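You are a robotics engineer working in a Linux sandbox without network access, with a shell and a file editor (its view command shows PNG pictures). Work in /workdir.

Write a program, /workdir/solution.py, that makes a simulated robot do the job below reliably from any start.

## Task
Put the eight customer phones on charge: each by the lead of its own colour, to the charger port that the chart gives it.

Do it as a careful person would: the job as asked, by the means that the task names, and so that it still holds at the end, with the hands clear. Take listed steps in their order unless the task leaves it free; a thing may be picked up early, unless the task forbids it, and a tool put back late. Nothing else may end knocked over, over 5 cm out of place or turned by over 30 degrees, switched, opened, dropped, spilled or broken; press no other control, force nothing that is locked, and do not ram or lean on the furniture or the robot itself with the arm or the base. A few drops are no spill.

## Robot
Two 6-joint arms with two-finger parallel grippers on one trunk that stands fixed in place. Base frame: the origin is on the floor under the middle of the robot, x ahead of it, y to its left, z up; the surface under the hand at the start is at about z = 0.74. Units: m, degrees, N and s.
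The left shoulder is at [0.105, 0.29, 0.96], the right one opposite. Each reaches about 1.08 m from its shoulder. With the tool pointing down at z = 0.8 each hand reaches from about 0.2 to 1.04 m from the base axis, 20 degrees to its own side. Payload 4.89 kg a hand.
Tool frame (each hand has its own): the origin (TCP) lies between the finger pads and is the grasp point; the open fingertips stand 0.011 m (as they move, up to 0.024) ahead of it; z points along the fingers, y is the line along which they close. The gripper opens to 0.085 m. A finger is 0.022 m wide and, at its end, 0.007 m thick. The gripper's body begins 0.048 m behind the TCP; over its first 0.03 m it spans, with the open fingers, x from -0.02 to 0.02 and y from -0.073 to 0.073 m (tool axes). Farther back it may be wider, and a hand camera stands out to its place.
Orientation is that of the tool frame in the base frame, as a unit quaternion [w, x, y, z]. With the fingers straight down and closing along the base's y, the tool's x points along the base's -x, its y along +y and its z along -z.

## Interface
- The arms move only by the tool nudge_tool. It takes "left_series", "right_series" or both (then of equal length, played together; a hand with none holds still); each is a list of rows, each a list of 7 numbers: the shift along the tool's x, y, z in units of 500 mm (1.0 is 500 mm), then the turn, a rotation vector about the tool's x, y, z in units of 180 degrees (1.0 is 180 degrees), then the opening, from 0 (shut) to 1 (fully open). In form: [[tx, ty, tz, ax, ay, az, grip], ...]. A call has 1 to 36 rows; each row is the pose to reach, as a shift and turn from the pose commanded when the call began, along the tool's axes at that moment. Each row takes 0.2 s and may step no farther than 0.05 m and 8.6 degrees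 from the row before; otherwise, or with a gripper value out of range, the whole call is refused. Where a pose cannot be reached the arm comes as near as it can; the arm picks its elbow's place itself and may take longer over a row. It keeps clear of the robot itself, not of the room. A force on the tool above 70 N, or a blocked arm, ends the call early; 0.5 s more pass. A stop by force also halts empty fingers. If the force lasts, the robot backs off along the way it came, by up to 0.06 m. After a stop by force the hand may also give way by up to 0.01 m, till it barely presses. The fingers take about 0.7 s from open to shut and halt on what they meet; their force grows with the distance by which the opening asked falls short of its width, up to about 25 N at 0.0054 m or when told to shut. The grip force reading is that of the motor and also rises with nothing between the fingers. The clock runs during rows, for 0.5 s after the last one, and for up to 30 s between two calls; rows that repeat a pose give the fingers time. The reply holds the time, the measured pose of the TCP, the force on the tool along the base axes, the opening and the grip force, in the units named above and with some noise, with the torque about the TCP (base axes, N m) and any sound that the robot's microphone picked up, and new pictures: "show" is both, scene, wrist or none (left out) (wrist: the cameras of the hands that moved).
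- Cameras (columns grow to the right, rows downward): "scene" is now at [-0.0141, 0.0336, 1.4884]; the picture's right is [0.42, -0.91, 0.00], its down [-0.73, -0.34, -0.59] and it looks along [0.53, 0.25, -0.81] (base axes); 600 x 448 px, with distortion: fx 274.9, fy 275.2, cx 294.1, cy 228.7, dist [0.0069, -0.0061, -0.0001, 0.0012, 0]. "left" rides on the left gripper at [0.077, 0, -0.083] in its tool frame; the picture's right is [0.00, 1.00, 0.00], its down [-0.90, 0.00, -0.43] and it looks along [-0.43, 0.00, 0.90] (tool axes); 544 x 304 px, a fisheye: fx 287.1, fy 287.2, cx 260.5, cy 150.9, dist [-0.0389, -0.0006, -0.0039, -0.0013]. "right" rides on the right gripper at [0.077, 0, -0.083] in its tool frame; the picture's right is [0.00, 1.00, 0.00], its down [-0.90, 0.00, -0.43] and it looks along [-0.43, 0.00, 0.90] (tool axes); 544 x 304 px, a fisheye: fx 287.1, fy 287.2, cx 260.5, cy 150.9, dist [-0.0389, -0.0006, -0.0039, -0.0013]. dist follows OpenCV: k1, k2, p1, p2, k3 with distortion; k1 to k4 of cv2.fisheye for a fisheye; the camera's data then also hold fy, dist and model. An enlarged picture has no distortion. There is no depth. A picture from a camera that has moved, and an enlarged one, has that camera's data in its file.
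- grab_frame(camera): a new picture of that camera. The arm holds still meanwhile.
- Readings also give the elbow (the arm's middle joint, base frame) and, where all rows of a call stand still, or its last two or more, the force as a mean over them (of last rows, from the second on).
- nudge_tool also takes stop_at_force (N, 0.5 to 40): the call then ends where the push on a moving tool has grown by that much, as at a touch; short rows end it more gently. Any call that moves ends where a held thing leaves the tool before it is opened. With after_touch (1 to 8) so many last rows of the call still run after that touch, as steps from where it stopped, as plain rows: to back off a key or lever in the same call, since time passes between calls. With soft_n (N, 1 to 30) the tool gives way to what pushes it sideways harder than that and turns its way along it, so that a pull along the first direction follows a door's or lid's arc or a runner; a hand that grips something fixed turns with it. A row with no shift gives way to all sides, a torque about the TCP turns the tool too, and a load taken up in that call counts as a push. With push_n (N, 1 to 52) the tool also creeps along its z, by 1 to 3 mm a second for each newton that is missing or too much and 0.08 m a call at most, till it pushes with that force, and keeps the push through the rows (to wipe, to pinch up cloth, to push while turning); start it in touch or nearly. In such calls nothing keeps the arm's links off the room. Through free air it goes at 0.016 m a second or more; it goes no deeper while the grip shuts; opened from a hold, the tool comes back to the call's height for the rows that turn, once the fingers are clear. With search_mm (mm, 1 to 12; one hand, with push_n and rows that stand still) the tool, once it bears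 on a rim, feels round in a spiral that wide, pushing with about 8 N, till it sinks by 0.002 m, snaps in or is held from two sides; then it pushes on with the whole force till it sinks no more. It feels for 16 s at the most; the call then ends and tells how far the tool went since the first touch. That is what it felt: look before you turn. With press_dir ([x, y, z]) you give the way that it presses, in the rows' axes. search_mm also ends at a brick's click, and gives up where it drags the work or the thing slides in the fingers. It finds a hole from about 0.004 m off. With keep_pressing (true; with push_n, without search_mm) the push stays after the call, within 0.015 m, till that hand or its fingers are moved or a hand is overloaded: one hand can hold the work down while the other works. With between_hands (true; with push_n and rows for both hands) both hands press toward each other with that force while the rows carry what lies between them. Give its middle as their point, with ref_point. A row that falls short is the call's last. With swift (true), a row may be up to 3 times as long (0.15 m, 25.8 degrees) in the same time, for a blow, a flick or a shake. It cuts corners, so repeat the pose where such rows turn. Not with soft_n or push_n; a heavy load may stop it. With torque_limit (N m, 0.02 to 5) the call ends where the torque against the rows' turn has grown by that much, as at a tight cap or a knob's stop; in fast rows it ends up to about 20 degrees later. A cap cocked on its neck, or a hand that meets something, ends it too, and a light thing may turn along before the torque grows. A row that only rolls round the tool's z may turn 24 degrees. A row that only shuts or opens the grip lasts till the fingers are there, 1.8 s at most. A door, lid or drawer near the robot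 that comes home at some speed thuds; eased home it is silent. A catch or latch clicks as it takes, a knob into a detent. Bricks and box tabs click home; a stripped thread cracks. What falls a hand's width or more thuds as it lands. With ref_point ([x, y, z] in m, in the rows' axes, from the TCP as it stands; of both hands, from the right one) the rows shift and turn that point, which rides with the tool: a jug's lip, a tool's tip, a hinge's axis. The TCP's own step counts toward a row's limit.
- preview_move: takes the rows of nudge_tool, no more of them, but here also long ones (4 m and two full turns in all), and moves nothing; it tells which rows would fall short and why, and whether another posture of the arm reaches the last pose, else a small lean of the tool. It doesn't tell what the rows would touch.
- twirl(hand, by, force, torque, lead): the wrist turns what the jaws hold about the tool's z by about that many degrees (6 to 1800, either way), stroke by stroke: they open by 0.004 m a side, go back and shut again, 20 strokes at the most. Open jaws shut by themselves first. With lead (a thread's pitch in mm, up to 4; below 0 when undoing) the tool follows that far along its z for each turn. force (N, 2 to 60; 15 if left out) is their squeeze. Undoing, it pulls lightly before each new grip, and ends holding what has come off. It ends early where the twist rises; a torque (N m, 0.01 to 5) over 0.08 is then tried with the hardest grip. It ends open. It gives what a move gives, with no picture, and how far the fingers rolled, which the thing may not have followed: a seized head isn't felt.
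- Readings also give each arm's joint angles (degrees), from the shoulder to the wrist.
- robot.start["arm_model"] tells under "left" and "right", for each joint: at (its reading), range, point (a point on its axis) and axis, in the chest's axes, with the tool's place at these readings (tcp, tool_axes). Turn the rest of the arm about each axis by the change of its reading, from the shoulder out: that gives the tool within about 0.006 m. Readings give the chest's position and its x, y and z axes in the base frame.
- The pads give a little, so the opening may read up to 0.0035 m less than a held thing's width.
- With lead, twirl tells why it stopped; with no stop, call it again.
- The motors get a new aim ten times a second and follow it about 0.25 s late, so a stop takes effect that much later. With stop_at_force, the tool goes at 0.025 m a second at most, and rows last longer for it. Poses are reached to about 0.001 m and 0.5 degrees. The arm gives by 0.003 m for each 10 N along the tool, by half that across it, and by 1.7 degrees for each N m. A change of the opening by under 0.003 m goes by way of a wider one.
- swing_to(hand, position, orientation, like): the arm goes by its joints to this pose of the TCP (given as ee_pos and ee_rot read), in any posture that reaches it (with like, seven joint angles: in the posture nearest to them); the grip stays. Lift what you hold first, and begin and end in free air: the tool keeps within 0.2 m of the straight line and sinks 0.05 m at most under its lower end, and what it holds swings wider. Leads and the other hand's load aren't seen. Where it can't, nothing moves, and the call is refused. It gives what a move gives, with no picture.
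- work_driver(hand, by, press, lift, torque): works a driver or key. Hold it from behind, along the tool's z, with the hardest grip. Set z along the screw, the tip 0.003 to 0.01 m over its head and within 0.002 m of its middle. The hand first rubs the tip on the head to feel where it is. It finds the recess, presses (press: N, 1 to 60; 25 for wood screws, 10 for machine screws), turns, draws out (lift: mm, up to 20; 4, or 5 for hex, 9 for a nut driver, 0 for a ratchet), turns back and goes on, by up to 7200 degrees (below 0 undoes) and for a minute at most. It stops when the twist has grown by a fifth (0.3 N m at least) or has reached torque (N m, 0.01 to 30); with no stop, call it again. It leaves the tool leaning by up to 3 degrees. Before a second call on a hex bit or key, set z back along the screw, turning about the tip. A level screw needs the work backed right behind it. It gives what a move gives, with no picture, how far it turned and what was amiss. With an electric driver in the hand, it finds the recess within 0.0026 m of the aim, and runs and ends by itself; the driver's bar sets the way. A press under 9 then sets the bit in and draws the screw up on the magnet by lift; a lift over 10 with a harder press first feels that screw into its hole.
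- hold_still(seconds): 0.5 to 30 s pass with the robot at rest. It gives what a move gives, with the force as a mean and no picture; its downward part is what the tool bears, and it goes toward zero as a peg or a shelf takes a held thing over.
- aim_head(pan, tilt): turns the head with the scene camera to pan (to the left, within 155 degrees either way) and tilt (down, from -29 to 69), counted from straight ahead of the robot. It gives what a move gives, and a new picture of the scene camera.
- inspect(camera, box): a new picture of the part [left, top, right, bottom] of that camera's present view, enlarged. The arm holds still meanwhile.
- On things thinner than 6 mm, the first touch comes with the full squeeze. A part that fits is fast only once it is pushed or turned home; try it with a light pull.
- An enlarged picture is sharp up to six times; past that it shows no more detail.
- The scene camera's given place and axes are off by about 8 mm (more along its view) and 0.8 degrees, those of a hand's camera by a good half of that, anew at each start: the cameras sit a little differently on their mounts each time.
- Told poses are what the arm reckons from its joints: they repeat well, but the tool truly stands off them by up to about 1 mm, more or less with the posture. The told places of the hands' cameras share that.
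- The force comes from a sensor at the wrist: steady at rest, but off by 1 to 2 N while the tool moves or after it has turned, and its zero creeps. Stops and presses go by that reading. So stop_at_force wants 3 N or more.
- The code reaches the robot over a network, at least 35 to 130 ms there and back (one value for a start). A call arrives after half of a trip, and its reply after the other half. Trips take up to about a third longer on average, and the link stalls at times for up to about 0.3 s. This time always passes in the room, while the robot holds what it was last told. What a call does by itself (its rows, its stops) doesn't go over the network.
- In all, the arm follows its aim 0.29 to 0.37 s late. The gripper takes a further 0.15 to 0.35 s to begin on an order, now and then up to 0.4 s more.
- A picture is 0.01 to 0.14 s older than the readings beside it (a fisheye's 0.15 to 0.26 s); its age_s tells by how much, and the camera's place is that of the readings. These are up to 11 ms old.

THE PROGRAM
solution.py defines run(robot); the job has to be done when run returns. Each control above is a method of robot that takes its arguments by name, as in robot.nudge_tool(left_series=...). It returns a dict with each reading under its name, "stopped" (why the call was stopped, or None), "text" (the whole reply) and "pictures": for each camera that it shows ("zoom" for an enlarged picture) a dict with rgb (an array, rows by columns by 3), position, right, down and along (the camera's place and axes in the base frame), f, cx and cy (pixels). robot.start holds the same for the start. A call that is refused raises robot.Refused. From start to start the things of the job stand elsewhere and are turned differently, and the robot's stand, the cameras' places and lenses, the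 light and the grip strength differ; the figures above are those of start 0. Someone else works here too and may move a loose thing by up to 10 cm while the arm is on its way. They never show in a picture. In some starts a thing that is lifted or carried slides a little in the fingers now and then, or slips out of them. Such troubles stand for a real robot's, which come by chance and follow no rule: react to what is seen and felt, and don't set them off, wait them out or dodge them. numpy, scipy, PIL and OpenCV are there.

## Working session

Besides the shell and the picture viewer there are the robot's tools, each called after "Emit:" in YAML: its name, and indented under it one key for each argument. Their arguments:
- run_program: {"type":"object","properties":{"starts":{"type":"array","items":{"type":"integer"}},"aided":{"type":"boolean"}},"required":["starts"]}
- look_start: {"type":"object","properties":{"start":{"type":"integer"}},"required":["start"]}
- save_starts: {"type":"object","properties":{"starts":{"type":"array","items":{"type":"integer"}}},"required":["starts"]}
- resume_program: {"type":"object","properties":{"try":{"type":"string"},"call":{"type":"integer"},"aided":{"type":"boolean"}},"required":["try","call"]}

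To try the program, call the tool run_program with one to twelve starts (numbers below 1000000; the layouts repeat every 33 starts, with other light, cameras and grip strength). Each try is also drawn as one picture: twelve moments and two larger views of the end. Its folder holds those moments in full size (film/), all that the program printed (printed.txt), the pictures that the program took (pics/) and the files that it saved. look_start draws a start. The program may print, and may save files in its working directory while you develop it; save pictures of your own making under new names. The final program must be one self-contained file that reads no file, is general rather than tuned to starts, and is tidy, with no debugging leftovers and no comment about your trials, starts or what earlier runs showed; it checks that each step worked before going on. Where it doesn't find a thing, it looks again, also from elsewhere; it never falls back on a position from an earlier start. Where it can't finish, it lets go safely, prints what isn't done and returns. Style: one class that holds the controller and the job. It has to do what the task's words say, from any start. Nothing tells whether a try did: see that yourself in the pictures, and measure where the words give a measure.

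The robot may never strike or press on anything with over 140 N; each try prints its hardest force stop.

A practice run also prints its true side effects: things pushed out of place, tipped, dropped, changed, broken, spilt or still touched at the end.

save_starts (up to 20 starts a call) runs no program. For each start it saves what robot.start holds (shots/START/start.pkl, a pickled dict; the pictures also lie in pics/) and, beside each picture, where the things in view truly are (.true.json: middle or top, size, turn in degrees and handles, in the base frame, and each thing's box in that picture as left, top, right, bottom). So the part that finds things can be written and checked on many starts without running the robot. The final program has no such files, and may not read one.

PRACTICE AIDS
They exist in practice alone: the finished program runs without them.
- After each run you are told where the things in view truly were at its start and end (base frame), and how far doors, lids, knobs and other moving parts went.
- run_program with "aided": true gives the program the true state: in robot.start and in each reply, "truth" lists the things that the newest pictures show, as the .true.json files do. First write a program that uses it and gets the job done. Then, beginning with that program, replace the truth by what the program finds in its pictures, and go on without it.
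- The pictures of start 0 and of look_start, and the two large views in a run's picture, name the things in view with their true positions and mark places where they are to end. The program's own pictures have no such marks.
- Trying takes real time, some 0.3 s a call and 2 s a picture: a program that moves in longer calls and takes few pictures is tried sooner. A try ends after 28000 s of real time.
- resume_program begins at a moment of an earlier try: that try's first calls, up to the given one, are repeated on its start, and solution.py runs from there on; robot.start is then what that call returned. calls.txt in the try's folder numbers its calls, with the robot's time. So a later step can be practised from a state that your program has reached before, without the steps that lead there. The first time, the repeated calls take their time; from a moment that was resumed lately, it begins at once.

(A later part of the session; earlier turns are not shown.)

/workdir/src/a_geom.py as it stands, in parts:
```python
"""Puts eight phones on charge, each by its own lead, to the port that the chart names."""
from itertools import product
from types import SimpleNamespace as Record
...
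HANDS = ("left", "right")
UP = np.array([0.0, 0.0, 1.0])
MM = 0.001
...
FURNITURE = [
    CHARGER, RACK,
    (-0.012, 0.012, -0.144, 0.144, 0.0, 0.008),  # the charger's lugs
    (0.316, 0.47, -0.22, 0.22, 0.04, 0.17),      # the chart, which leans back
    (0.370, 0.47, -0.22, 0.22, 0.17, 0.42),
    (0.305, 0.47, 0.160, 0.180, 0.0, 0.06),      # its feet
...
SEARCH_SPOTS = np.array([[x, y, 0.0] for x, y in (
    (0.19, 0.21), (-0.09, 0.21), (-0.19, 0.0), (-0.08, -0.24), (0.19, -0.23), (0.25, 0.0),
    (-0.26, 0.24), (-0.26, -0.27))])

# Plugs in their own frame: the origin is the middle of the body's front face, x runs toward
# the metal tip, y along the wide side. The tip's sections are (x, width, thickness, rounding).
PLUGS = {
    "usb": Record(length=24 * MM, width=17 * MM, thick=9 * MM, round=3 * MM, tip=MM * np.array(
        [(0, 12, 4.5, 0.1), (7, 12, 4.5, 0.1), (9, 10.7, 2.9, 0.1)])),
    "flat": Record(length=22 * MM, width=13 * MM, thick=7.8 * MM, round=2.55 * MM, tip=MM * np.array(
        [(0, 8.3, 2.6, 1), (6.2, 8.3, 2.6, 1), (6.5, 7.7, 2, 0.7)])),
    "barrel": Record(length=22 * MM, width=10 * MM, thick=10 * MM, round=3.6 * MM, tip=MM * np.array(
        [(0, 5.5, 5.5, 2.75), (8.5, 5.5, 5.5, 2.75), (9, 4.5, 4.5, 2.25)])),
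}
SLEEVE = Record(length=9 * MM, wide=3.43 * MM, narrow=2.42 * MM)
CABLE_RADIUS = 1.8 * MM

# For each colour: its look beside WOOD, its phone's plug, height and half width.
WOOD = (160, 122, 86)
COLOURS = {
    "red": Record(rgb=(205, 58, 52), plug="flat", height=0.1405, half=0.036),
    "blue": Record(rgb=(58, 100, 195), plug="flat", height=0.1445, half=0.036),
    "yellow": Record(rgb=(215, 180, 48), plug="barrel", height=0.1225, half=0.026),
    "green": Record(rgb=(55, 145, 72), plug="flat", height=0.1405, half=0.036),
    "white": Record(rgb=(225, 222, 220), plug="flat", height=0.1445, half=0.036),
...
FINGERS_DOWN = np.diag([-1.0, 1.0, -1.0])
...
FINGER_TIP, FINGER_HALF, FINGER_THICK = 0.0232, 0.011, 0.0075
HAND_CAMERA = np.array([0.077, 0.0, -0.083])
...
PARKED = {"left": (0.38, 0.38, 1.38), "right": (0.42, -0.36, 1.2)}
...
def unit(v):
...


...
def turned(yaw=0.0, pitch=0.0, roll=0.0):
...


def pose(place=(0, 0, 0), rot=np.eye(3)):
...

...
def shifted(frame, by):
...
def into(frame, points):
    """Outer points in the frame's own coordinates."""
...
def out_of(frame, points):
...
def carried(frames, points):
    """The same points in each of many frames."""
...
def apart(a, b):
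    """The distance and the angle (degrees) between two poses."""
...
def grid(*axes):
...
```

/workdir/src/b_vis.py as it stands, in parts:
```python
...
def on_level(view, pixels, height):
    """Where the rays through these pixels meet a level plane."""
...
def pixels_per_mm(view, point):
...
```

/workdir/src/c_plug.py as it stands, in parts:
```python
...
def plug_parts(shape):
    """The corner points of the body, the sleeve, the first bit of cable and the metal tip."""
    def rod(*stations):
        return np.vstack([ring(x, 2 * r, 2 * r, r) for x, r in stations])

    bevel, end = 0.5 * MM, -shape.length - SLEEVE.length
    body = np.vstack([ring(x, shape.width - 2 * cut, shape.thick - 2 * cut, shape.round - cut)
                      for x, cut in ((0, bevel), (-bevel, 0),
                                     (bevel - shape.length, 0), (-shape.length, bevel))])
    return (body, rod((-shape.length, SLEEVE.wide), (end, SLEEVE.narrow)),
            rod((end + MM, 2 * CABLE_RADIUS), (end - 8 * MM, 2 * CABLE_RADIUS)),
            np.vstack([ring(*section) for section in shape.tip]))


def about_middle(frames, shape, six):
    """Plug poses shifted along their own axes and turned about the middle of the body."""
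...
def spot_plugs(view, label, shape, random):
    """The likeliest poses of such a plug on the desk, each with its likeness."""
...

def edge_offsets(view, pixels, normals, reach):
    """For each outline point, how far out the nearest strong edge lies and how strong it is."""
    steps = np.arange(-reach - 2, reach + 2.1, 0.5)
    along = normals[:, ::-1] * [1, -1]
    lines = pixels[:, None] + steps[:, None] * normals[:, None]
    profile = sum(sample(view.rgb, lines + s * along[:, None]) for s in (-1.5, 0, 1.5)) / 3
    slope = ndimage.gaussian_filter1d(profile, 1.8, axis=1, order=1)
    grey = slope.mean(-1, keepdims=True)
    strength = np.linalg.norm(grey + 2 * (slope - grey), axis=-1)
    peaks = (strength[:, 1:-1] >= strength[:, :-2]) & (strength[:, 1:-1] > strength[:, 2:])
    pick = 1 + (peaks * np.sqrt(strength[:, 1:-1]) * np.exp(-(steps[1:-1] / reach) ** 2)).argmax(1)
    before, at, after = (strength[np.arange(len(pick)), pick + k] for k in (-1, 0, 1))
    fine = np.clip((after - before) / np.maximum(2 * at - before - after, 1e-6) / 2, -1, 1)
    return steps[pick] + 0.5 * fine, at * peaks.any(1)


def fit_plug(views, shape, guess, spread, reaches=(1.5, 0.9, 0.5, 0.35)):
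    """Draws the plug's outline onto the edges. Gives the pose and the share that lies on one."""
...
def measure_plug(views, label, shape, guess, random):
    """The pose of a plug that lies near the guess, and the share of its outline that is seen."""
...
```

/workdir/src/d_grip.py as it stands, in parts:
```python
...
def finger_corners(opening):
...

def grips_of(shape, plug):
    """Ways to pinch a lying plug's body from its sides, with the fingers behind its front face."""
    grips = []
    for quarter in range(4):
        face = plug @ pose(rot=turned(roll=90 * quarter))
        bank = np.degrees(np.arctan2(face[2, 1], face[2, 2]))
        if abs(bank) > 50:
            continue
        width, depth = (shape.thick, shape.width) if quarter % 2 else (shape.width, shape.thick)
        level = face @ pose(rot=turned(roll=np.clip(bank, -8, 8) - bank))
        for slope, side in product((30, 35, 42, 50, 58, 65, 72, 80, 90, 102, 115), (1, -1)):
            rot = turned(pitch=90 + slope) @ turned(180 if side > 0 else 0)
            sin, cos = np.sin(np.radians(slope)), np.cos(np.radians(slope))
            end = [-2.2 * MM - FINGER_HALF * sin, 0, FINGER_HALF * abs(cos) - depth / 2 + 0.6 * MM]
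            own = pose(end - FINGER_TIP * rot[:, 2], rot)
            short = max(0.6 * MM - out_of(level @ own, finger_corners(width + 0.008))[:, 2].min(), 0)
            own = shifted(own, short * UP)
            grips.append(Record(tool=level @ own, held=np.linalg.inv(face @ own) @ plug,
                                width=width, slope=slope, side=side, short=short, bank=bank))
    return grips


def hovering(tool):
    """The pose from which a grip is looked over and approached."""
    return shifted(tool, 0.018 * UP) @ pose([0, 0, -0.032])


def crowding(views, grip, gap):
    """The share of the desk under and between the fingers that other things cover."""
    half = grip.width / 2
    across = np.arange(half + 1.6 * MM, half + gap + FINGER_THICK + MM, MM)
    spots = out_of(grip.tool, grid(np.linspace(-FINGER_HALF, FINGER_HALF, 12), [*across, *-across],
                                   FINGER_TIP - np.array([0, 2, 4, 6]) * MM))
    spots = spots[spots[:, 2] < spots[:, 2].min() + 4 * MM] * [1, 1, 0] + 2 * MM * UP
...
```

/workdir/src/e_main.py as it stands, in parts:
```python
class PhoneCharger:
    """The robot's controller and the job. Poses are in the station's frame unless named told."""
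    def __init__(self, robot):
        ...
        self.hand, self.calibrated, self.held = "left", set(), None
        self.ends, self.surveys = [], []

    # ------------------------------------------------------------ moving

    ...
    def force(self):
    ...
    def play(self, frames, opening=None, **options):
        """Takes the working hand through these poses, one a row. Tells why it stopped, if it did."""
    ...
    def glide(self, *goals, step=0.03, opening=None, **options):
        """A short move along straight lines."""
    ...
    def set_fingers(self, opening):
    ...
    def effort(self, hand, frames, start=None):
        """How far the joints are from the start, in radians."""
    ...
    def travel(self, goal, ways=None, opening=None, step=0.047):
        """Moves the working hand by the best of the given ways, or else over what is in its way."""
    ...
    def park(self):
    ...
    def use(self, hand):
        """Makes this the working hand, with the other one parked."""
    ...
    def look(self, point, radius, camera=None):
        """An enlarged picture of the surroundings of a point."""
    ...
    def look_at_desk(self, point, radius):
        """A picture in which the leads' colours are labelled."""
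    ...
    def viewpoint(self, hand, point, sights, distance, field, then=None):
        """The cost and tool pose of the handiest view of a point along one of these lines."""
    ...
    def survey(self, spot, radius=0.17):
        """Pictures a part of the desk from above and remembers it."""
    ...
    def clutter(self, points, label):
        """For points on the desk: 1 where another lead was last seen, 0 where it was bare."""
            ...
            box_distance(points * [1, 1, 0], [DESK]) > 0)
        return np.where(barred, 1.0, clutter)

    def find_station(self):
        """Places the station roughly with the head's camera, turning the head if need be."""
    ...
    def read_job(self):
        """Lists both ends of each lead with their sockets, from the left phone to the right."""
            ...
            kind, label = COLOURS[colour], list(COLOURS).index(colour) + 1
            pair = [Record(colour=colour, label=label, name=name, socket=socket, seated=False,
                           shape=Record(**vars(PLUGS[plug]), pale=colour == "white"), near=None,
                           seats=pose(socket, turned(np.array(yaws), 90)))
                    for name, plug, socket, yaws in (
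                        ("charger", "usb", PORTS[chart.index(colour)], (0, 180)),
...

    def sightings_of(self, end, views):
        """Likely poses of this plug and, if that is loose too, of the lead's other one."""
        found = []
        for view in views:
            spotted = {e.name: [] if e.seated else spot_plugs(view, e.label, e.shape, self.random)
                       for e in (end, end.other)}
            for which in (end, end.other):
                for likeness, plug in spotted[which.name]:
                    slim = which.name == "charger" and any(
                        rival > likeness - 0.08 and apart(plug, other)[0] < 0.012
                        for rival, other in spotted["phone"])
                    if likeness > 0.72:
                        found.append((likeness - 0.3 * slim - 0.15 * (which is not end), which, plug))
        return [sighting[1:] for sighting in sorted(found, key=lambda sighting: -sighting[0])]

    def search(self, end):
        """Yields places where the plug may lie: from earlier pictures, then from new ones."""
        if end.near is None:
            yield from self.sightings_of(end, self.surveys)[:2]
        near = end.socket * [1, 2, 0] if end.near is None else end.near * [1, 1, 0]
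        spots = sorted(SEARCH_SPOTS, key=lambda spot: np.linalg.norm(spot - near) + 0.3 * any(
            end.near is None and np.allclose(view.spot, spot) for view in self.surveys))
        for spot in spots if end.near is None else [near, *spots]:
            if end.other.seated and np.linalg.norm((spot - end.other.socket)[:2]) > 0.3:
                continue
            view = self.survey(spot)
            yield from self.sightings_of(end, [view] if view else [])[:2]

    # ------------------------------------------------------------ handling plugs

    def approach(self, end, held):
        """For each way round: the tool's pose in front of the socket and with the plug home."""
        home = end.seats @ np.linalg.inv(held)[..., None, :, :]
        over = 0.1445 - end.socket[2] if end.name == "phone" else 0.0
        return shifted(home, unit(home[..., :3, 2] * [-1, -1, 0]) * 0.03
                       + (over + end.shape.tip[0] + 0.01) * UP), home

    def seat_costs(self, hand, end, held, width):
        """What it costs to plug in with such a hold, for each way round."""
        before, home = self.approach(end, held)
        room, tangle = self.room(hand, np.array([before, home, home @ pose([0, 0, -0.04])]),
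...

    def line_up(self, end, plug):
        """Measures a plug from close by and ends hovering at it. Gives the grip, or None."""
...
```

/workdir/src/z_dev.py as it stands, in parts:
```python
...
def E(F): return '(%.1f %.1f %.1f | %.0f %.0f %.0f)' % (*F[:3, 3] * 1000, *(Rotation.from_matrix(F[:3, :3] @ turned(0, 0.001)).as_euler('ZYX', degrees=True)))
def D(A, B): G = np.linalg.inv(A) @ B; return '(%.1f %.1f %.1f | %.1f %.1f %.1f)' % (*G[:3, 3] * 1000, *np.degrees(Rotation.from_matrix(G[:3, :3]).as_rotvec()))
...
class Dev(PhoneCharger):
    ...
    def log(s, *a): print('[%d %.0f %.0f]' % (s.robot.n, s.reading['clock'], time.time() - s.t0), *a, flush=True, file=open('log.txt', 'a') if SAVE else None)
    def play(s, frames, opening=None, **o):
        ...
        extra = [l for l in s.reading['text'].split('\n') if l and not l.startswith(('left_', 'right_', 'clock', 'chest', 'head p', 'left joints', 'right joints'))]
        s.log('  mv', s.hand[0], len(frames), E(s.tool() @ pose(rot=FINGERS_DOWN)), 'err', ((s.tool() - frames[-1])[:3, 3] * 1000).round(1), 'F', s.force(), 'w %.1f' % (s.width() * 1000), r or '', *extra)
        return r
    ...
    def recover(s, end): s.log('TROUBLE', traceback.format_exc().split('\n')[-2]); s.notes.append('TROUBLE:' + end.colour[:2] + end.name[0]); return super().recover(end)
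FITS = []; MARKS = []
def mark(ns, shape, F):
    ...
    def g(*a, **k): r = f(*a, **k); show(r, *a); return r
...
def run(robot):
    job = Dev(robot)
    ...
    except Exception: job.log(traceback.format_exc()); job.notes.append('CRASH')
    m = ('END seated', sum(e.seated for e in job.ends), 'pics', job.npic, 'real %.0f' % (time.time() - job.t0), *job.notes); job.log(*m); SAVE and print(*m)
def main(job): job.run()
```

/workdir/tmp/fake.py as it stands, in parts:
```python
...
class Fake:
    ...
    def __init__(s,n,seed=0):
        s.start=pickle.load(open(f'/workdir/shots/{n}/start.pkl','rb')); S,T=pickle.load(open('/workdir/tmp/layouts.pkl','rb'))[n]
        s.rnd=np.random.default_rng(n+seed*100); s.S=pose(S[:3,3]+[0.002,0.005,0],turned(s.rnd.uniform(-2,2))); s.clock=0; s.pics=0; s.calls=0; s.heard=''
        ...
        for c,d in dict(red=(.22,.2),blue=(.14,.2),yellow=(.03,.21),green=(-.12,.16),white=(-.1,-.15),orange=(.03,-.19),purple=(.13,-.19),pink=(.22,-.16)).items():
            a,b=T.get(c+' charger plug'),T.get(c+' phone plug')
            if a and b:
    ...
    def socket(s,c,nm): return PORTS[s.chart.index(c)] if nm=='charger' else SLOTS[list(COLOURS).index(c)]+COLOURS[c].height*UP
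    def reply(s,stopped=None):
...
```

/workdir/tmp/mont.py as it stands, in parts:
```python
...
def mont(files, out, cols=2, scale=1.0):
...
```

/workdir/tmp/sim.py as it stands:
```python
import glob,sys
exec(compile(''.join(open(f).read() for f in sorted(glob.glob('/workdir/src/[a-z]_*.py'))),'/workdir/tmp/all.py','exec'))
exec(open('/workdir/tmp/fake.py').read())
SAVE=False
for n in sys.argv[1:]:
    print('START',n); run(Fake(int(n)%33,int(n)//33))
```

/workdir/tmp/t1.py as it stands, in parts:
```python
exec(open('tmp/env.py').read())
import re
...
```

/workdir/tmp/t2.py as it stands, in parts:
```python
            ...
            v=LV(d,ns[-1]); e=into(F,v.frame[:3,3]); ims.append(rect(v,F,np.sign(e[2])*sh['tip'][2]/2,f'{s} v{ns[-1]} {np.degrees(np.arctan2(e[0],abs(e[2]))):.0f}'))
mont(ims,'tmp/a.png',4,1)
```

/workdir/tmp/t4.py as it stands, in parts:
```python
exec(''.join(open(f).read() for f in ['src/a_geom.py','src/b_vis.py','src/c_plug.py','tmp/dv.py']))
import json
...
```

```bash
cd /workdir && python - <<'EOF'
p='src/a_geom.py'; s=open(p).read()
old=s[s.index('# Plugs in their own frame'):s.index('# For each colour')]
new='''# Plugs in their own frame: the origin is the middle of the body's front face, x runs toward
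# the metal tip, y along the wide side. The tip's sections are (x, width, thickness, rounding);
# the fingers stay behind the front face by the setback.
PLUGS = {
    "usb": Record(
        length=24 * MM, width=17 * MM, thick=9 * MM, round=3 * MM, setback=3 * MM,
        tip=MM * np.array([(0, 12, 4.5, 0.1), (7, 12, 4.5, 0.1), (8.95, 10.7, 2.6, 0.1)])),
    "flat": Record(
        length=22 * MM, width=13 * MM, thick=7.8 * MM, round=2.55 * MM, setback=1.8 * MM,
        tip=MM * np.array([(0, 8.3, 2.6, 1), (6.35, 8.3, 2.6, 1), (6.65, 7.7, 2, 0.7)])),
    "barrel": Record(
        length=22 * MM, width=10 * MM, thick=10 * MM, round=3.6 * MM, setback=1.8 * MM,
        tip=MM * np.array([(0, 5.5, 5.5, 2.75), (8.5, 5.5, 5.5, 2.75), (9, 4.5, 4.5, 2.25)])),
}
SLEEVE = Record(length=9 * MM, wide=3.43 * MM, narrow=2.42 * MM)
CABLE = Record(length=22 * MM, width=3.6 * MM, thick=3.6 * MM, round=1.8 * MM, setback=0.0)

'''
open(p,'w').write(s.replace(old,new))
p='src/c_plug.py'; s=open(p).read()
s=s.replace("2 * CABLE_RADIUS","CABLE.width")
s=s.replace('''def edge_offsets(''','''def trace_lead(view, label):
    """The places on the desk that the largest patch of this colour covers; none if it is small."""
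    mask = cv2.morphologyEx((view.labels == label).astype(np.uint8), cv2.MORPH_OPEN, np.ones((2, 2)))
    patches = cv2.connectedComponents(cv2.dilate(mask, np.ones((15, 15))))[1] * mask
    largest = 1 + np.bincount(patches.ravel(), minlength=2)[1:].argmax()
    places = on_level(view, np.argwhere(patches == largest)[:, ::-1], CABLE.round)
    if len(places) and len(places) > 200 * pixels_per_mm(view, places[0]) ** 2:
        return places
    return places[:0]


def straight_stretches(places, random):
    """Poses, as of plugs, of straight bits of bare cable among the places that a lead covers."""
    tree, found = cKDTree(places), []
    for place in random.permutation(places)[:40]:
        near = places[tree.query_ball_point(place, 0.014)]
        _, spread, axes = np.linalg.svd((near - near.mean(0)) / np.sqrt(len(near)), False)
        if spread[0] > 7 * MM and spread[1] < 1.6 * MM:
            yaw = np.degrees(np.arctan2(axes[0, 1], axes[0, 0]))
            found.append(pose(near.mean(0), turned(yaw)) @ pose([CABLE.length / 2, 0, 0]))
    return found


def edge_offsets(''')
open(p,'w').write(s)

p='src/d_grip.py'; s=open(p).read()
old=s[s.index('def grips_of'):s.index('def hovering')]
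new='''def breadth(shape, roll):
    """How broad a plug's body is when rolled by so many degrees."""
    sin, cos = abs(np.sin(np.radians(roll))), abs(np.cos(np.radians(roll)))
    return shape.width * cos + shape.thick * sin + 2 * shape.round * (1 - cos - sin)


def grips_of(shape, plug):
    """Ways to pinch a lying plug's body from its sides, as deeply as the desk allows.

    The slope is the tool's angle to the plug, the skew the plug's roll between the pads.
    """
    roll = np.degrees(np.arctan2(plug[2, 1], plug[2, 2]))
    bank = 0 if shape.width == shape.thick else (roll + 45) % 90 - 45
    skew = roll - np.clip(bank, -8, 8)
    level = plug @ pose(rot=turned(roll=-skew))
    width, depth = breadth(shape, skew), breadth(shape, skew + 90)
    grips = []
    for slope, side in product((30, 35, 42, 50, 58, 65, 72, 80, 90, 102, 115), (1, -1)):
        rot = turned(pitch=90 + slope) @ turned(180 if side > 0 else 0)
        sin, cos = np.sin(np.radians(slope)), abs(np.cos(np.radians(slope)))
        end = [-shape.setback - FINGER_HALF * sin, 0, FINGER_HALF * cos - depth / 2 - 2 * MM]
        own = pose(end - FINGER_TIP * rot[:, 2], rot)
        lift = max(0.6 * MM - out_of(level @ own, finger_corners(width + 0.008))[:, 2].min(), 0)
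        tool = level @ shifted(own, lift * UP)
        grips.append(Record(tool=tool, held=np.linalg.inv(tool) @ plug, width=width, slope=slope,
                            side=side, skew=skew, short=max(lift - 2.6 * MM, 0)))
    return grips


'''
open(p,'w').write(s.replace(old,new))

p='src/e_main.py'; s=open(p).read()
s=s[:s.index('    def sightings_of')]
s=s.replace("near=None,\n","near=None,\n                           laid=None,\n")
s+='''    def sightings_of(self, end, views):
        """The two likeliest poses of this plug or, if that is loose too, of the lead's other one."""
        found = []
        for view in views:
            spotted = {e.name: [] if e.seated else spot_plugs(view, e.label, e.shape, self.random)
                       for e in (end, end.other)}
            for which in (end, end.other):
                for likeness, plug in spotted[which.name]:
                    doubtful = any(
                        rival > likeness + (0.08 if which.name == "phone" else -0.08)
                        and apart(plug, other)[0] < 0.012 for rival, other in spotted[which.other.name])
                    if likeness > 0.72:
                        found.append((likeness - 0.3 * doubtful - 0.15 * (which is not end), which, plug))
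        return [sighting[1:] for sighting in sorted(found, key=lambda sighting: -sighting[0])[:2]]

    def search(self, end):
        """Yields new pictures of where the lead may lie; with the places it covers, if it is central."""
        near, old = end.near, [view.spot for view in self.surveys]
        trace = max((trace_lead(view, end.label) for view in self.surveys), key=len, default=[])
        if near is None and len(trace):
            near = trace.mean(0)
        likely = end.socket * [1, 2, 0] if near is None else near * [1, 1, 0]
        spots = sorted(SEARCH_SPOTS, key=lambda spot: np.linalg.norm(spot - likely) + 0.3 * any(
            near is None and np.allclose(spot, seen) for seen in old))
        for spot in spots if near is None else [likely, *spots]:
            if end.other.seated and np.linalg.norm((spot - end.other.socket)[:2]) > 0.3:
                continue
            for _ in range(2):
                view = self.survey(spot)
                if view is None:
                    break
                trace = [] if end.other.seated else trace_lead(view, end.label)
                middle = np.mean(trace, 0) * [1, 1, 0] if len(trace) else spot
                central, spot = np.linalg.norm(middle - spot) < 0.05, middle
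                yield view, trace if central else []
                if central:
                    break

    # ------------------------------------------------------------ taking plugs up

    def approach(self, end, held):
        """For each way round: the tool's pose in front of the socket and with the plug home."""
        home = end.seats @ np.linalg.inv(held)[..., None, :, :]
        over = 0.1445 - end.socket[2] if end.name == "phone" else 0.0
        return shifted(home, unit(home[..., :3, 2] * [-1, -1, 0]) * 0.03
                       + (over + end.shape.tip[-1, 0] + 0.01) * UP), home

    def seat_costs(self, hand, end, held, width):
        """What it costs to plug in with such a hold, for each way round."""
        before, home = self.approach(end, held)
        room, tangle = self.room(hand, np.array([before, home, backed_off(home)]), width + 0.008)
        lean = unit(home[..., :3, 2] * [1, 1, 0])
        awkward = 1 - lean[..., 0 if end.name == "charger" else 1]
        return np.where(room.min(0) < 0, np.inf, 4 * awkward + 30 * tangle.mean(0))

    def choose_grip(self, end, plug, views=()):
        """The best grip on a lying plug; direct if it can be plugged in with that grip."""
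        grips, best = grips_of(end.shape, plug), None
        for grip in grips:
            grip.crowd, gap = min((crowding(views, grip, gap) - gap if views else -gap, gap)
                                  for gap in (7 * MM, 4 * MM, 2.2 * MM))
            grip.opening = grip.width + 2 * gap
        tools, width = np.array([grip.tool for grip in grips]), grips[0].width
        for hand in HANDS:
            room, tangle = self.room(hand, np.array([tools, hovering(tools)]), width + 0.014)
            plugging = np.full(len(grips), np.inf)
            if end.name == "charger" or end.other.seated:
                holds = np.array([grip.held for grip in grips])
                plugging = self.seat_costs(hand, end, holds, width).min(1)
            costs = (np.minimum(plugging, 7) + 0.5 * self.effort(hand, tools) + 30 * tangle.max(0)
                     + 2.5 * (hand != self.hand) + np.where(room.min(0) < 0, np.inf, 0))
            for grip, cost, direct in zip(grips, costs, plugging < 7):
                cost += 40 * max(grip.crowd, 0) + grip.short / MM
                cost += abs(grip.slope - (40 if direct else 85)) / 25
                if cost < (best.cost if best else np.inf):
                    best = Record(**vars(grip), cost=cost, hand=hand, direct=direct, end=end)
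        return best

    def line_up(self, end, plug):
        """Measures a plug from close by and ends hovering at it. Gives the grip, or None."""
        views, grip = [], self.choose_grip(end, plug)
        for _ in range(4):
            if grip is None:
                return None
            if grip.hand != self.hand:
                views = []
            self.use(grip.hand)
            hover, middle = hovering(grip.tool), out_of(plug, [-end.shape.length / 2, 0, 0])
            main = unit(middle - out_of(hover, HAND_CAMERA))
            if all(unit(middle - view.frame[:3, 3]) @ main > 0.9 for view in views):
                sights = self.sights(5, 42)
                sights = sights[np.argsort(-abs(sights @ unit(np.cross(main, plug[:3, 0]))))]
                cost, frame = min((self.viewpoint(self.hand, middle, sights[:count], distance,
                                                  (0.17, 0.55), hover) for count, distance
                                   in ((60, 0.2), (100, 0.28))), key=lambda option: np.isinf(option[0]))
                if np.isinf(cost):
                    return None
                self.travel(frame, opening=grip.width + 0.024)
                views.append(self.look_at_desk(middle, 0.04))
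            self.travel(hover, opening=grip.width + 0.014)
            views.append(self.look_at_desk(middle, 0.034))
            plug, share = measure_plug(views[-3:], end.label, end.shape, plug, self.random)
            if share < 0.55:
                return None
            grip = self.choose_grip(end, plug, views[-3:])
            if grip and grip.crowd > 0.12:
                return None
            if grip and grip.hand == self.hand:
                distance, angle = apart(hovering(grip.tool), hover)
                if distance < 0.02 and angle < 20:
                    return grip
        return None

    def line_up_on_cable(self, end, view, trace):
        """Hovers at a free stretch of the lead's cable. Gives the grip, or None."""
        cable = Record(name="cable", colour=end.colour, label=end.label, shape=CABLE, other=end)
        grips = [self.choose_grip(cable, stretch, [view])
                 for stretch in straight_stretches(trace, self.random)[:15]]
        grip = min((grip for grip in grips if grip and grip.crowd < 0.05),
                   key=lambda grip: grip.cost - 200 * grip.opening, default=None)
        if grip:
            self.use(grip.hand)
            self.travel(hovering(grip.tool), opening=grip.opening)
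        return grip

    def find_grip(self, end):
        """Hovers at the plug, or else at the lead's other plug or its cable. None if it can't."""
        earlier = self.sightings_of(end, self.surveys) if end.near is None else []
        if end.laid is not None:
            earlier, end.laid = [(end, end.laid)], None
        for which, plug in earlier:
            if grip := self.line_up(which, plug):
                return grip
        tried = []
        for view, trace in self.search(end):
            for which, plug in self.sightings_of(end, [view]):
                if all(which is not other or apart(plug, old)[0] > 0.01 for other, old in tried):
                    tried.append((which, plug))
                    if grip := self.line_up(which, plug):
                        return grip
            if len(trace) and (grip := self.line_up_on_cable(end, view, trace)):
                return grip
        return None

    def holding(self):
        shape = self.held.end.shape
        return max(shape.thick - 2.5 * MM, 0.8 * MM) < self.width() < shape.width + 1.8 * MM

    def close_on(self, grip):
        self.held = grip
        self.set_fingers(0.0)
        if not self.holding():
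            raise RuntimeError("the fingers did not close on it")

    def pick(self, grip):
        """Goes down from hovering and takes hold; for a cable, right down to the desk."""
        self.glide(shifted(grip.tool, 0.016 * UP), opening=grip.opening)
        before = self.force()
        self.glide(grip.tool, grip.tool, step=0.007)
        if self.force()[2] - before[2] > 6:
            raise RuntimeError("a finger came down on something")
        if grip.end.name == "cable":
            self.glide(shifted(grip.tool, -5 * MM * UP), step=MM, stop_at_force=3)
        self.close_on(grip)
        shape = grip.end.shape
        if grip.direct and shape.width > shape.thick and abs((grip.skew + 45) % 90 - 45) > 8:
            self.check_hold()
            grip.direct = self.seat_costs(self.hand, grip.end, grip.held, grip.width).min() < 8

    def unplug(self, end):
        """Draws a plug out of the charger with the grip that put it there."""
        grip = end.seated
        self.use(grip.hand)
        self.travel(backed_off(grip.tool), opening=grip.width + 0.006)
        self.glide(grip.tool, grip.tool, step=0.01)
        self.close_on(grip)
        self.glide(shifted(grip.tool, 0.022 * UP), step=0.003)
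        if not self.holding():
            raise RuntimeError("its plug did not come out of the charger")
        end.seated, grip.direct = None, False
        self.glide(shifted(grip.tool, [-0.08, 0, 0.05]))

    # ------------------------------------------------------------ carrying and laying out

    def carry(self, stops, goal):
        """Brings the held plug by these places to the goal, lifting a loose lead clear first."""
        here = self.tool()[:3, 3]
        ways = [[here + 0.04 * UP, *stops]]
        if not self.held.end.other.seated:
            ways = []
            for height, wide in product((0.38, 0.33, 0.27), (0.24, 0.19)):
                way = [here[:2]]
                if here[0] > -0.04:
                    side = np.copysign(wide, here[1])
                    way += [(min(here[0], 0.2), side), (-0.1, side)]
                ways.append([here + 0.04 * UP, *(np.append(p, height) for p in way), *stops])
        self.travel(goal, ways, step=0.035)
        if not self.holding():
            raise RuntimeError("it slipped out of the fingers")

    def detour(self, end):
        """Places by which a lead that is plugged in at one end goes round from desk to socket."""
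        right = min(end.socket[1], end.other.socket[1])
        stops = [np.array([-0.1, right - 0.06, 0.14]), np.array([0.0, right - 0.1, 0.2])]
        return stops if end.name == "phone" else stops[:1]

    def lying_places(self, count=2500):
        """Random ways to put the held plug down, the best first: costs, plug and tool poses."""
        grip, end, draw = self.held, self.held.end, self.random.uniform
        shape, tied = end.shape, end.other.seated
        places, yaw = draw((-0.25, -0.34, 0), (-0.08, 0.28, 0), (count, 3)), draw(0, 360, count)
        if tied:
            bearing = draw(155, 205, count)
            places = end.other.socket * [1, 1, 0] + 0.22 * turned(bearing)[:, :, 0]
            yaw = bearing + draw(-20, 20, count)
        flat = grip.skew if shape.width == shape.thick else 180 * round(grip.skew / 180)
        bank = (grip.skew - flat) * self.random.choice([0, 0, 0.33, 0.67, 1], count)
        plugs = pose(places + shape.thick / 2 * UP, turned(yaw, 0, flat))
        tools = pose(places + breadth(shape, bank + 90)[:, None] / 2 * UP,
                     turned(yaw, 0, flat + bank)) @ np.linalg.inv(grip.held)
        lowest = carried(tools, finger_corners(grip.width + 0.01))[..., 2].min(1)
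        tools = shifted(tools, np.maximum(1.2 * MM - lowest, 0)[:, None] * UP)
        if end.name == "cable":
            plugs = pose(places, turned(yaw + 90))
        strip = grid(np.linspace(-0.08 if tied else -0.33, 0.02, 16), (-0.02, 0, 0.02), [0])
        cover = self.clutter(carried(plugs, strip), end.label).mean(1)
        room = self.room(self.hand, np.array([tools, hovering(tools)]), grip.width + 0.014)[0].min(0)
        costs = 20 * cover + self.effort(self.hand, tools) + abs(bank) / 20
        return [(costs[k], plugs[k], tools[k]) for k in np.argsort(costs) if room[k] > 0]

    def lay_out(self):
        """Puts the held lead down flat in front of the charger, ready for a better grip."""
        end, tied = self.held.end, self.held.end.other.seated
        wanted = end if tied or end.name == "charger" else end.other
        options = []
        for cost, plug, tool in self.lying_places()[:120:3]:
            lying = plug if wanted is end else plug @ pose([-0.32, 0, 0], turned(180))
            after = self.choose_grip(wanted, lying)
            options.append((cost + (after.cost if after else 20), plug, tool, lying))
            if len(options) > 10 and min(option[0] for option in options) < cost + 3:
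                break
        if not options:
            raise RuntimeError("there is no room to lay it out")
        _, plug, tool, lying = min(options, key=lambda option: option[0])
        stops = [tool[:3, 3] + 0.03 * UP]
        if not tied:
            stops.insert(0, stops[0] + 0.3 * UP - 0.27 * plug[:3, 0])
        elif self.tool()[0, 3] > 0 and self.tool()[2, 3] > 0.1:
            stops = self.detour(end)[::-1] + stops
        self.carry(stops, shifted(tool, 0.01 * UP))
        self.glide(tool, step=0.005)
        self.release(0.014, hovering(tool))
        wanted.near = (plug[:3, 3] + 2 * lying[:3, 3]) / 3
        wanted.laid = plug if end.name == "charger" else None

    def release(self, gap, away):
        self.set_fingers(self.held.width + gap)
        self.held = None
        self.glide(away, step=0.02)

    # ------------------------------------------------------------ plugging in

    def landing(self, end):
        """The way from the port to a bare place where the loose end can be taken up again."""
        options = []
        for bearing in range(140, 231, 10):
            plug = pose(end.socket * [1, 1, 0] + 5 * MM * UP, turned(bearing)) @ pose([0.2, 0, 0])
            spots = out_of(plug, grid(np.linspace(-0.06, 0.05, 8), np.linspace(-0.04, 0.04, 5), [0]))
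            grip = self.choose_grip(Record(**{**vars(end.other), "other": Record(seated=True)}), plug)
            options.append((10 * self.clutter(spots, end.label).mean() + abs(bearing - 190) / 40
                            + (grip.cost if grip else 20) / 3, bearing))
        return turned(min(options)[1])[:, 0]

    def check_hold(self):
        """Measures again how the plug sits in the fingers."""
        tool, grip, shape = self.tool(), self.held, self.held.end.shape
        guess = tool @ grip.held
        view = self.look(out_of(guess, [-shape.length / 2, 0, 0]), 0.028)
        view.pads = Record(tool=tool, gap=self.width())
        across = 1 - 0.6 * abs(grip.held[1, 1:3])
        spread = np.array([1.5 * MM, *0.5 * MM * across, 0.06, *0.04 * across[::-1]])
        changes = np.diag([2.5 * MM, 2 * MM, 2 * MM, 0.3, 0.09, 0.09])
        best = 0.7
        for change in (np.zeros(6), *changes, *-changes, *2 * changes, *-2 * changes):
            plug, share = fit_plug([view], shape, about_middle(guess, shape, change), spread)
            share -= 0.04 * change.any()
            if share > best:
                best, grip.held = share, np.linalg.inv(tool) @ plug
            if best > 0.85:
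                break

    def push_home(self, seat):
        """Pushes the held plug into its socket and tells whether it snapped in."""
        held, tip = self.held.held, self.held.end.shape.tip[-1, 0]
        home = seat @ np.linalg.inv(held)

        def height():
            return (self.tool() @ held)[2, 3] - seat[2, 3]

        def snapped():
            return "snap" in self.reading["text"] and height() < 3 * MM

        def press(start, force):
            self.glide(start, shifted(start, -(height() + 0.012) * UP), step=0.002, stop_at_force=force)
            return snapped()

        def press_on():
            return height() < tip - 2.5 * MM and press(self.tool(), 25)

        above = shifted(home, (tip + 2.5 * MM) * UP)
        self.glide(shifted(home, height() * UP), above, above, step=0.015)
        if press(shifted(above, (above - self.tool())[:3, 3] * [0.8, 0.8, 0]), 12) or press_on():
            return True
        self.glide(shifted(home, (tip + MM) * UP), step=0.004)
        self.play([shifted(home, (tip + MM) * UP)] * 3, push_n=18, search_mm=4,
                  press_dir=(-home[2, :3]).tolist())
        return snapped() or press_on()

    def insert(self):
        """Carries the held plug to its socket, plugs it in and lets go."""
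        grip, end, planned = self.held, self.held.end, self.held.held
        before, home = self.approach(end, planned)
        way = (self.seat_costs(self.hand, end, planned, grip.width)
               + 0.3 * self.effort(self.hand, home)).argmin()
        front = before[way][:3, 3]
        if end.other.seated:
            stops = self.detour(end)
        else:
            outward, foot = self.landing(end), end.socket * [1, 1, 0]
            end.other.near = foot + 0.19 * outward
            stops = [foot + 0.29 * outward + 0.3 * UP, foot + 0.2 * outward + 0.165 * UP]
        self.carry(stops, before[way])
        for _ in range(2):
            self.check_hold()
            slide, turn = apart(planned, grip.held)
            if slide > 0.006 or turn > 15 or not self.holding():
                raise RuntimeError("it has shifted in the fingers")
            if self.push_home(end.seats[way]):
                end.seated, grip.tool = grip, self.tool()
                self.release(0.008, backed_off(grip.tool))
                return
            self.glide(shifted(self.tool(), (front[2] - self.tool()[2, 3]) * UP), before[way], step=0.01)
        raise RuntimeError("its plug did not go into the socket")

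    # ------------------------------------------------------------ the job

    def connect(self, pair):
        """Plugs one lead into the charger and then into its phone."""
        for _ in range(12):
            end = next((end for end in pair if not end.seated), None)
            if end is None:
                return
            try:
                if grip := self.find_grip(end):
                    self.pick(grip)
                elif end.name == "phone":
                    self.unplug(end.other)
                else:
                    print(f"The {end.colour} lead was not found where it can be gripped.")
                    return
                if self.held.direct:
                    self.insert()
                else:
                    self.lay_out()
            except self.troubles as trouble:
                print(f"The {end.colour} lead: {trouble}.")
                for either in pair:
                    either.near = self.tool()[:3, 3]
                self.recover()

    def recover(self):
        """Puts down what the fingers still hold and gets them clear."""
        for _ in range(3):
            if self.held and self.width() > 0.8 * MM and self.tool()[2, 3] > 0.04:
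                if not getattr(self.held.end, "seated", None):
                    with suppress(*self.troubles):
                        self.lay_out()
        with suppress(*self.troubles):
            if self.held:
                self.release(0.008, hovering(self.tool()))
            else:
                self.glide(hovering(self.tool()))

    def prepare(self):
        self.find_station()
        for self.hand in HANDS[::-1]:
            self.park()
        self.read_job()
        self.use("left")
        self.survey(SEARCH_SPOTS[2])

    def run(self):
        self.prepare()
        for end in self.ends[::2]:
            self.connect((end, end.other))
        self.park()


def run(robot):
    PhoneCharger(robot).run()
'''
s=s.replace("        self.ends, self.surveys = [], []\n","        self.ends, self.surveys = [], []\n        self.troubles = RuntimeError, robot.Refused\n").replace("seated=False,","seated=None,")
s=s.replace("return np.where(barred, 1.0, clutter)","return np.where(barred, 2.0, clutter)")
open(p,'w').write(s)
p='src/a_geom.py'; s=open(p).read(); s=s.replace("from itertools","from contextlib import suppress\nfrom itertools"); open(p,'w').write(s)
p='src/d_grip.py'; s=open(p).read(); s=s.replace('def crowding','''def backed_off(tool):
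    """The pose in which the open fingers are clear of a seated plug."""
    return tool @ pose([0, 0, -0.04])


def crowding'''); open(p,'w').write(s)

p='src/z_dev.py'; s=open(p).read()
a=s.index("    def line_up(s"); b=s.index("FITS = []")
s=s[:a]+'''    def note(s, k, end): s.notes.append('%s:%s' % (k, end.colour[:2] + end.name[:2]))
    def told_grip(s, g): s.log('GRIP', g and '%s %s direct %d slope %d side %d width %.0f open %.0f crowd %.2f short %.1f skew %.0f cost %.1f' % (g.end.name, g.hand, g.direct, g.slope, g.side, g.width * 1000, g.opening * 1000, g.crowd, g.short * 1000, g.skew, g.cost)); return g
    def line_up(s, end, plug): s.log('line up', end.colour, end.name, E(plug)); return s.told_grip(super().line_up(end, plug))
    def line_up_on_cable(s, end, *a): s.note('CABLE', end); return s.told_grip(super().line_up_on_cable(end, *a))
    def connect(s, pair):
        s.log('=====', pair[0].colour); super().connect(pair); s.log('DONE' if pair[1].seated else 'FAILED', pair[0].colour); after_lead(s, pair)
    def lay_out(s): s.log('lay out'); s.held.end.name == 'charger' or s.note('lay', s.held.end); return super().lay_out()
    def unplug(s, end): s.log('UNPLUG'); s.note('UNPLUG', end); return super().unplug(end)
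    def landing(s, end): r = super().landing(end); s.log('landing %.0f' % (np.degrees(np.arctan2(r[1], r[0])) % 360)); return r
    def push_home(s, seat):
        n = s.robot.n; r = super().push_home(seat); s.log('PUSH', r, 'calls', s.robot.n - n, D(seat, s.tool() @ s.held.held))
        if not r: s.note('MISS', s.held.end)
        return r
    def check_hold(s):
        old = s.held.held; FITS.clear(); r = super().check_hold(); s.log('hold v%d' % s.npic, D(old, s.held.held), '%.2f %.2f n%d' % (FITS[0], max(FITS), len(FITS))); mark([s.npic], s.held.end.shape, s.tool() @ s.held.held); return r
    def recover(s): m = traceback.format_exc().split('\\n')[-2]; s.log('TROUBLE', m); return super().recover()
def after_lead(job, pair): pass
'''+s[b:]
s=s.replace("r or '', *extra)","*(extra or [r or '']))")
open(p,'w').write(s)
EOF
python tmp/sim.py 0 1 8 > tmp/o.txt; grep -vE "  mv|spotted|adjust|line up|survey|hold|PUSH True|=====|DONE|measured" tmp/o.txt | cut -c1-200 | head -150
```

```text
START 0
[3 5 2] colours blue red green yellow orange pink white purple 0.00
[4 5 2] colours red blue yellow green white orange purple pink 0.00
[14 17 2] calibrated left (527.0 195.0 740.0 | 0.0 0.0 0.6) (-0.4 1.9 0.3 | -0.1 0.1 0.3)
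[20 23 3] GRIP None
[20 23 3] GRIP None
[21 26 3] GRIP cable left direct 0 slope 72 side 1 width 4 open 18 crowd -0.01 short 0.0 skew 0 cost 8.1
The red lead: the fingers did not close on it.
[25 32 3] TROUBLE RuntimeError: the fingers did not close on it
[29 36 4] GRIP None
[29 36 4] GRIP None
[30 38 4] GRIP cable left direct 0 slope 72 side 1 width 4 open 18 crowd -0.01 short 0.0 skew 0 cost 7.8
The red lead: the fingers did not close on it.
[34 44 4] TROUBLE RuntimeError: the fingers did not close on it
[38 49 4] GRIP None
[38 49 4] GRIP None
[39 51 5] GRIP cable left direct 0 slope 72 side 1 width 4 open 18 crowd -0.01 short 0.0 skew 0 cost 7.8
The red lead: the fingers did not close on it.
[43 57 5] TROUBLE RuntimeError: the fingers did not close on it
[47 61 5] GRIP None
[47 61 5] GRIP None
[48 64 5] GRIP cable left direct 0 slope 72 side 1 width 4 open 18 crowd -0.01 short 0.0 skew 0 cost 7.7
The red lead: the fingers did not close on it.
[52 69 5] TROUBLE RuntimeError: the fingers did not close on it
[56 74 5] GRIP None
[56 74 5] GRIP None
[57 76 6] GRIP cable left direct 0 slope 72 side 1 width 4 open 18 crowd -0.01 short 0.0 skew 0 cost 7.8
The red lead: the fingers did not close on it.
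[61 82 6] TROUBLE RuntimeError: the fingers did not close on it
[65 87 6] GRIP None
[65 87 6] GRIP None
[66 89 6] GRIP cable left direct 0 slope 72 side 1 width 4 open 18 crowd -0.01 short 0.0 skew 0 cost 7.8
The red lead: the fingers did not close on it.
[70 95 6] TROUBLE RuntimeError: the fingers did not close on it
[74 99 7] GRIP None
[74 99 7] GRIP None
[75 101 7] GRIP cable left direct 0 slope 72 side 1 width 4 open 18 crowd -0.01 short 0.0 skew 0 cost 7.8
The red lead: the fingers did not close on it.
[79 107 7] TROUBLE RuntimeError: the fingers did not close on it
[83 112 7] GRIP None
[83 112 7] GRIP None
[84 114 7] GRIP cable left direct 0 slope 72 side 1 width 4 open 18 crowd -0.01 short 0.0 skew 0 cost 7.7
The red lead: the fingers did not close on it.
[88 120 7] TROUBLE RuntimeError: the fingers did not close on it
[92 124 8] GRIP None
[92 124 8] GRIP None
[93 127 8] GRIP cable left direct 0 slope 72 side 1 width 4 open 18 crowd -0.01 short 0.0 skew 0 cost 7.8
The red lead: the fingers did not close on it.
[97 132 8] TROUBLE RuntimeError: the fingers did not close on it
[101 137 8] GRIP None
[101 137 8] GRIP None
[102 139 9] GRIP cable left direct 0 slope 72 side 1 width 4 open 18 crowd -0.01 short 0.0 skew 0 cost 7.8
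The red lead: the fingers did not close on it.
[106 145 9] TROUBLE RuntimeError: the fingers did not close on it
[110 150 9] GRIP None
[110 150 9] GRIP None
[111 152 9] GRIP cable left direct 0 slope 72 side 1 width 4 open 18 crowd -0.01 short 0.0 skew 0 cost 7.8
The red lead: the fingers did not close on it.
[115 158 9] TROUBLE RuntimeError: the fingers did not close on it
[119 162 10] GRIP None
[119 162 10] GRIP None
[120 164 10] GRIP cable left direct 0 slope 72 side 1 width 4 open 18 crowd -0.01 short 0.0 skew 0 cost 7.7
The red lead: the fingers did not close on it.
[124 170 10] TROUBLE RuntimeError: the fingers did not close on it
[126 173 10] FAILED red
[130 176 11] GRIP charger left direct 0 slope 90 side -1 width 17 open 31 crowd -0.01 short 0.0 skew -0 cost 7.3
[133 181 11] lay out
[142 203 12] GRIP charger left direct 1 slope 42 side 1 width 17 open 31 crowd -0.01 short 0.0 skew -0 cost 0.2
[145 208 13] landing 190
[157 230 14] GRIP phone left direct 1 slope 58 side 1 width 8 open 22 crowd -0.01 short 0.0 skew 90 cost 4.8
The blue lead: it has shifted in the fingers.
[162 239 14] TROUBLE RuntimeError: it has shifted in the fingers
[162 239 14] lay out
[173 255 16] GRIP phone left direct 1 slope 42 side 1 width 13 open 27 crowd -0.01 short 0.0 skew 0 cost 0.2
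[186 282 18] GRIP charger left direct 0 slope 102 side -1 width 17 open 31 crowd -0.01 short 0.0 skew -0 cost 8.3
[189 287 18] lay out
[198 303 19] GRIP charger left direct 1 slope 42 side -1 width 17 open 31 crowd -0.01 short 0.0 skew 0 cost 0.2
[201 308 19] landing 190
[213 332 21] GRIP phone left direct 1 slope 58 side 1 width 10 open 24 crowd -0.01 short 0.0 skew 92 cost 3.6
[226 355 23] GRIP charger left direct 0 slope 90 side 1 width 17 open 31 crowd -0.01 short 0.0 skew 0 cost 7.4
[229 360 23] lay out
[237 374 24] GRIP charger left direct 1 slope 50 side 1 width 17 open 31 crowd -0.01 short 0.0 skew 0 cost 0.8
[240 379 24] landing 190
[252 400 26] GRIP phone left direct 0 slope 80 side 1 width 13 open 27 crowd -0.01 short 0.0 skew -0 cost 7.3
[255 405 26] lay out
[265 417 27] GRIP phone left direct 1 slope 42 side 1 width 13 open 27 crowd -0.01 short 0.0 skew -0 cost 1.5
[278 438 29] GRIP charger left direct 0 slope 80 side -1 width 17 open 31 crowd -0.01 short 0.0 skew -0 cost 7.3
[281 442 29] lay out
[289 457 30] GRIP charger left direct 1 slope 42 side -1 width 17 open 31 crowd -0.01 short 0.0 skew -0 cost 0.2
[292 462 31] landing 190
[305 492 32] GRIP phone left direct 1 slope 58 side 1 width 13 open 27 crowd -0.01 short 0.0 skew -0 cost 0.8
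[320 517 33] GRIP charger left direct 1 slope 42 side -1 width 17 open 31 crowd -0.01 short 0.0 skew 0 cost 0.4
[323 521 34] landing 190
[336 554 35] GRIP phone left direct 1 slope 58 side 1 width 10 open 24 crowd -0.01 short 0.0 skew 89 cost 2.6
[349 576 36] GRIP charger left direct 1 slope 50 side -1 width 17 open 31 crowd -0.01 short 0.0 skew -0 cost 0.5
[352 581 37] landing 190
[365 614 38] GRIP phone left direct 1 slope 72 side 1 width 13 open 27 crowd -0.01 short 0.0 skew -0 cost 1.4
[378 635 39] GRIP charger left direct 0 slope 90 side -1 width 17 open 31 crowd -0.01 short 0.0 skew 0 cost 7.3
[381 640 39] lay out
[390 659 41] GRIP charger left direct 1 slope 42 side -1 width 17 open 31 crowd -0.01 short 0.0 skew -0 cost 0.4
[393 664 41] landing 190
[406 695 42] GRIP phone left direct 1 slope 72 side 1 width 13 open 21 crowd -0.00 short 0.0 skew -0 cost 1.4Traceback (most recent call last):
  File "/workdir/tmp/sim.py", line 6, in <module>
    print('START',n); run(Fake(int(n)%33,int(n)//33))
                      ~~~^^^^^^^^^^^^^^^^^^^^^^^^^^^^
  File "/workdir/tmp/all.py", line 1555, in run
TypeError: unsupported operand type(s) for +: 'int' and 'NoneType'
```

```bash
cd /workdir && sed -i "s/sum(e.seated for e in job.ends)/sum(bool(e.seated) for e in job.ends)/" src/z_dev.py && cat > tmp/t3.py <<'EOF'
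exec(open('tmp/env.py').read()); exec(open('tmp/fake.py').read())
for n in range(33):
    f=Fake(n); j=PhoneCharger(f); j.station=dict.fromkeys(j.station,f.S)
    for h in HANDS: f.T[h]=pose(PARKED[h],FINGERS_DOWN)
    j.reading=f.reply(); j.read_job(); out=[]; T=pickle.load(open('/workdir/tmp/layouts.pkl','rb'))[n][1]
    for e in j.ends:
        if e.colour+' charger plug' not in T or e.colour+' phone plug' not in T: continue
        P=f.P[e.colour,e.name]; g=j.choose_grip(e,P)
        if g is None or g.short>2*MM or g.hand=='right': out.append('%s%s%s:%s'%(e.colour[:2],e.name[0],E(P)[:-5].replace('.0','')+')',g and '%s%d/%.1f'%(g.hand[0],g.slope,g.short*1000)))
    print(n,f.S[:2,3].round(2),*out)
EOF
python tmp/t3.py
```

```text
0 [0.53 0.2 ] rep(261.1 222.6 3.9 | -66):None blp(246.5 140.8 3.9 | -100):None
1 [0.7  0.26] blp(112.9 176.1 3.9 | -101):None
2 [0.63 0.2 ] rep(265 214.5 3.9 | -82):None blc(111.1 193.3 4.5 | -118):None
3 [0.68 0.18] rec(172.5 182.1 4.5 | -94):None
4 [0.52 0.31] rep(248.3 193.9 3.9 | -76):None
5 [0.51 0.31] rep(279.9 207.9 3.9 | -69 ):None whp(-37.3 -127.5 3.9 | 101):None
6 [0.65 0.25] rep(261.8 211.7 3.9 | -75):None blc(205.2 89.5 4.5 | -86):None blp(243.2 92.4 3.9 | -86):None yec(112.6 156.9 4.5 | -79):None yep(149.7 163.8 5 | -79):None
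7 [0.6 0.3] rep(291 91.6 3.9 | -125):None yec(-58.2 119.7 4.5 | -101 ):None yep(-21.2 112.4 5 | -101 ):None whp(-24.7 -117.8 3.9 | 88):None
8 [0.68 0.29] rep(254.5 200.2 3.9 | -80):None
9 [0.58 0.25] blp(144.9 176.3 3.9 | -90):None
10 [0.52 0.28] rec(262 131.7 4.5 | -89):None rep(300 132.5 3.9 | -89):None
11 [0.57 0.2 ]
12 [0.64 0.34]
13 [0.58 0.25] rep(252.6 211.8 3.9 | -66):None blc(132.5 164.9 4.5 | -81):None yec(53.2 161.8 4.5 | -66):None
14 [0.51 0.23] rep(278.5 111.3 3.9 | -112 ):None blc(135.5 127.4 4.5 | -74):None blp(171.7 137.6 3.9 | -74):None
15 [0.54 0.27] yec(100.6 146.1 4.5 | -63):None yep(134.8 163.6 5 | -63):None
16 [0.64 0.25]
17 [0.62 0.25] rep(245.5 239.2 3.9 | -88):None
18 [0.54 0.27] rec(199.9 78.5 4.5 | -97):None blc(161.6 127.4 4.5 | -77):None blp(198.6 135.7 3.9 | -77):None
19 [0.61 0.2 ] rep(260.3 196.6 3.9 | -97):None grp(-52 65.7 3.9 | -93):None
20 [0.64 0.3 ] rep(251.8 150.9 3.9 | -94):None
21 [0.52 0.35]
22 [0.62 0.2 ] blc(155.3 194 4.5 | -119):None
23 [0.62 0.35] rep(274.8 140.6 3.9 | -77 ):None
24 [0.63 0.2 ] grp(-63.2 77.2 3.9 | -66):None whp(-50.6 -116.2 3.9 | 121):None orp(48 -144.4 5 | 114):None
25 [0.53 0.21] rep(252.8 189.7 3.9 | -107):None
26 [0.52 0.2 ] rec(274.4 156.4 4.5 | -78 ):None rep(312.4 164.4 3.9 | -78 ):None
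27 [0.55 0.25] rec(271.6 169.5 4.5 | -80):None rep(303.7 175 3.9 | -80):None
28 [0.62 0.2 ] rec(252 176 4.5 | -84 ):None rep(290.1 180 3.9 | -84 ):None yep(151.4 176.3 5 | -91):None
29 [0.56 0.35]
30 [0.53 0.22] rec(195.3 116.6 4.5 | -92):None blc(90.3 202.7 4.5 | -89):None blp(128.3 203.4 3.9 | -89):None
31 [0.58 0.25] blc(120.8 197.3 4.5 | -110):None
32 [0.58 0.28]
```

```bash
cd /workdir && cat > tmp/t4.py <<'EOF'
exec(open('tmp/env.py').read())
L=pickle.load(open('/workdir/tmp/layouts.pkl','rb')); ims=[]
for n in range(33):
    S,T=L[n]; im=np.full((260,330,3),(86,122,160),np.uint8); k=380
    px=lambda p:(int(150-p[1]*k),int(150-p[0]*k))
    for b in FURNITURE[:7]: cv2.rectangle(im,px((b[0],b[2])),px((b[1],b[3])),(40,40,40),1)
    odd=[]
    for name,t in T.items():
        c=name.split()[0]
        if c not in COLOURS: continue
        col=COLOURS[c].rgb[::-1]
        if 'corners' in t and 'lead' in name: cv2.polylines(im,[np.array([px(into(S,q)) for q in t['corners']])],True,col,1); t['top_z']>.75 and odd.append((name,t['top_z']))
        elif 'plug' in name:
            cv2.circle(im,px(into(S,t['centre'])),5 if 'charger' in name else 3,col,-1)
            if t['centre'][2]>.7455 or abs(t['tilt']-90)>4: odd.append((name,t['centre'][2],t['tilt']))
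    if odd: print(n,odd)
    cv2.putText(im,str(n),(290,22),0,.7,(0,255,0),2); ims.append(im)
mont(ims,'tmp/a.png',6,1)
EOF
python tmp/t4.py
```

```text
0 [('blue lead', 0.752)]
22 [('red lead', 0.751)]
23 [('blue lead', 0.762)]
24 [('red lead', 0.752)]
25 [('orange lead', 0.782)]
28 [('blue lead', 0.751)]
31 [('green lead', 0.753)]
```

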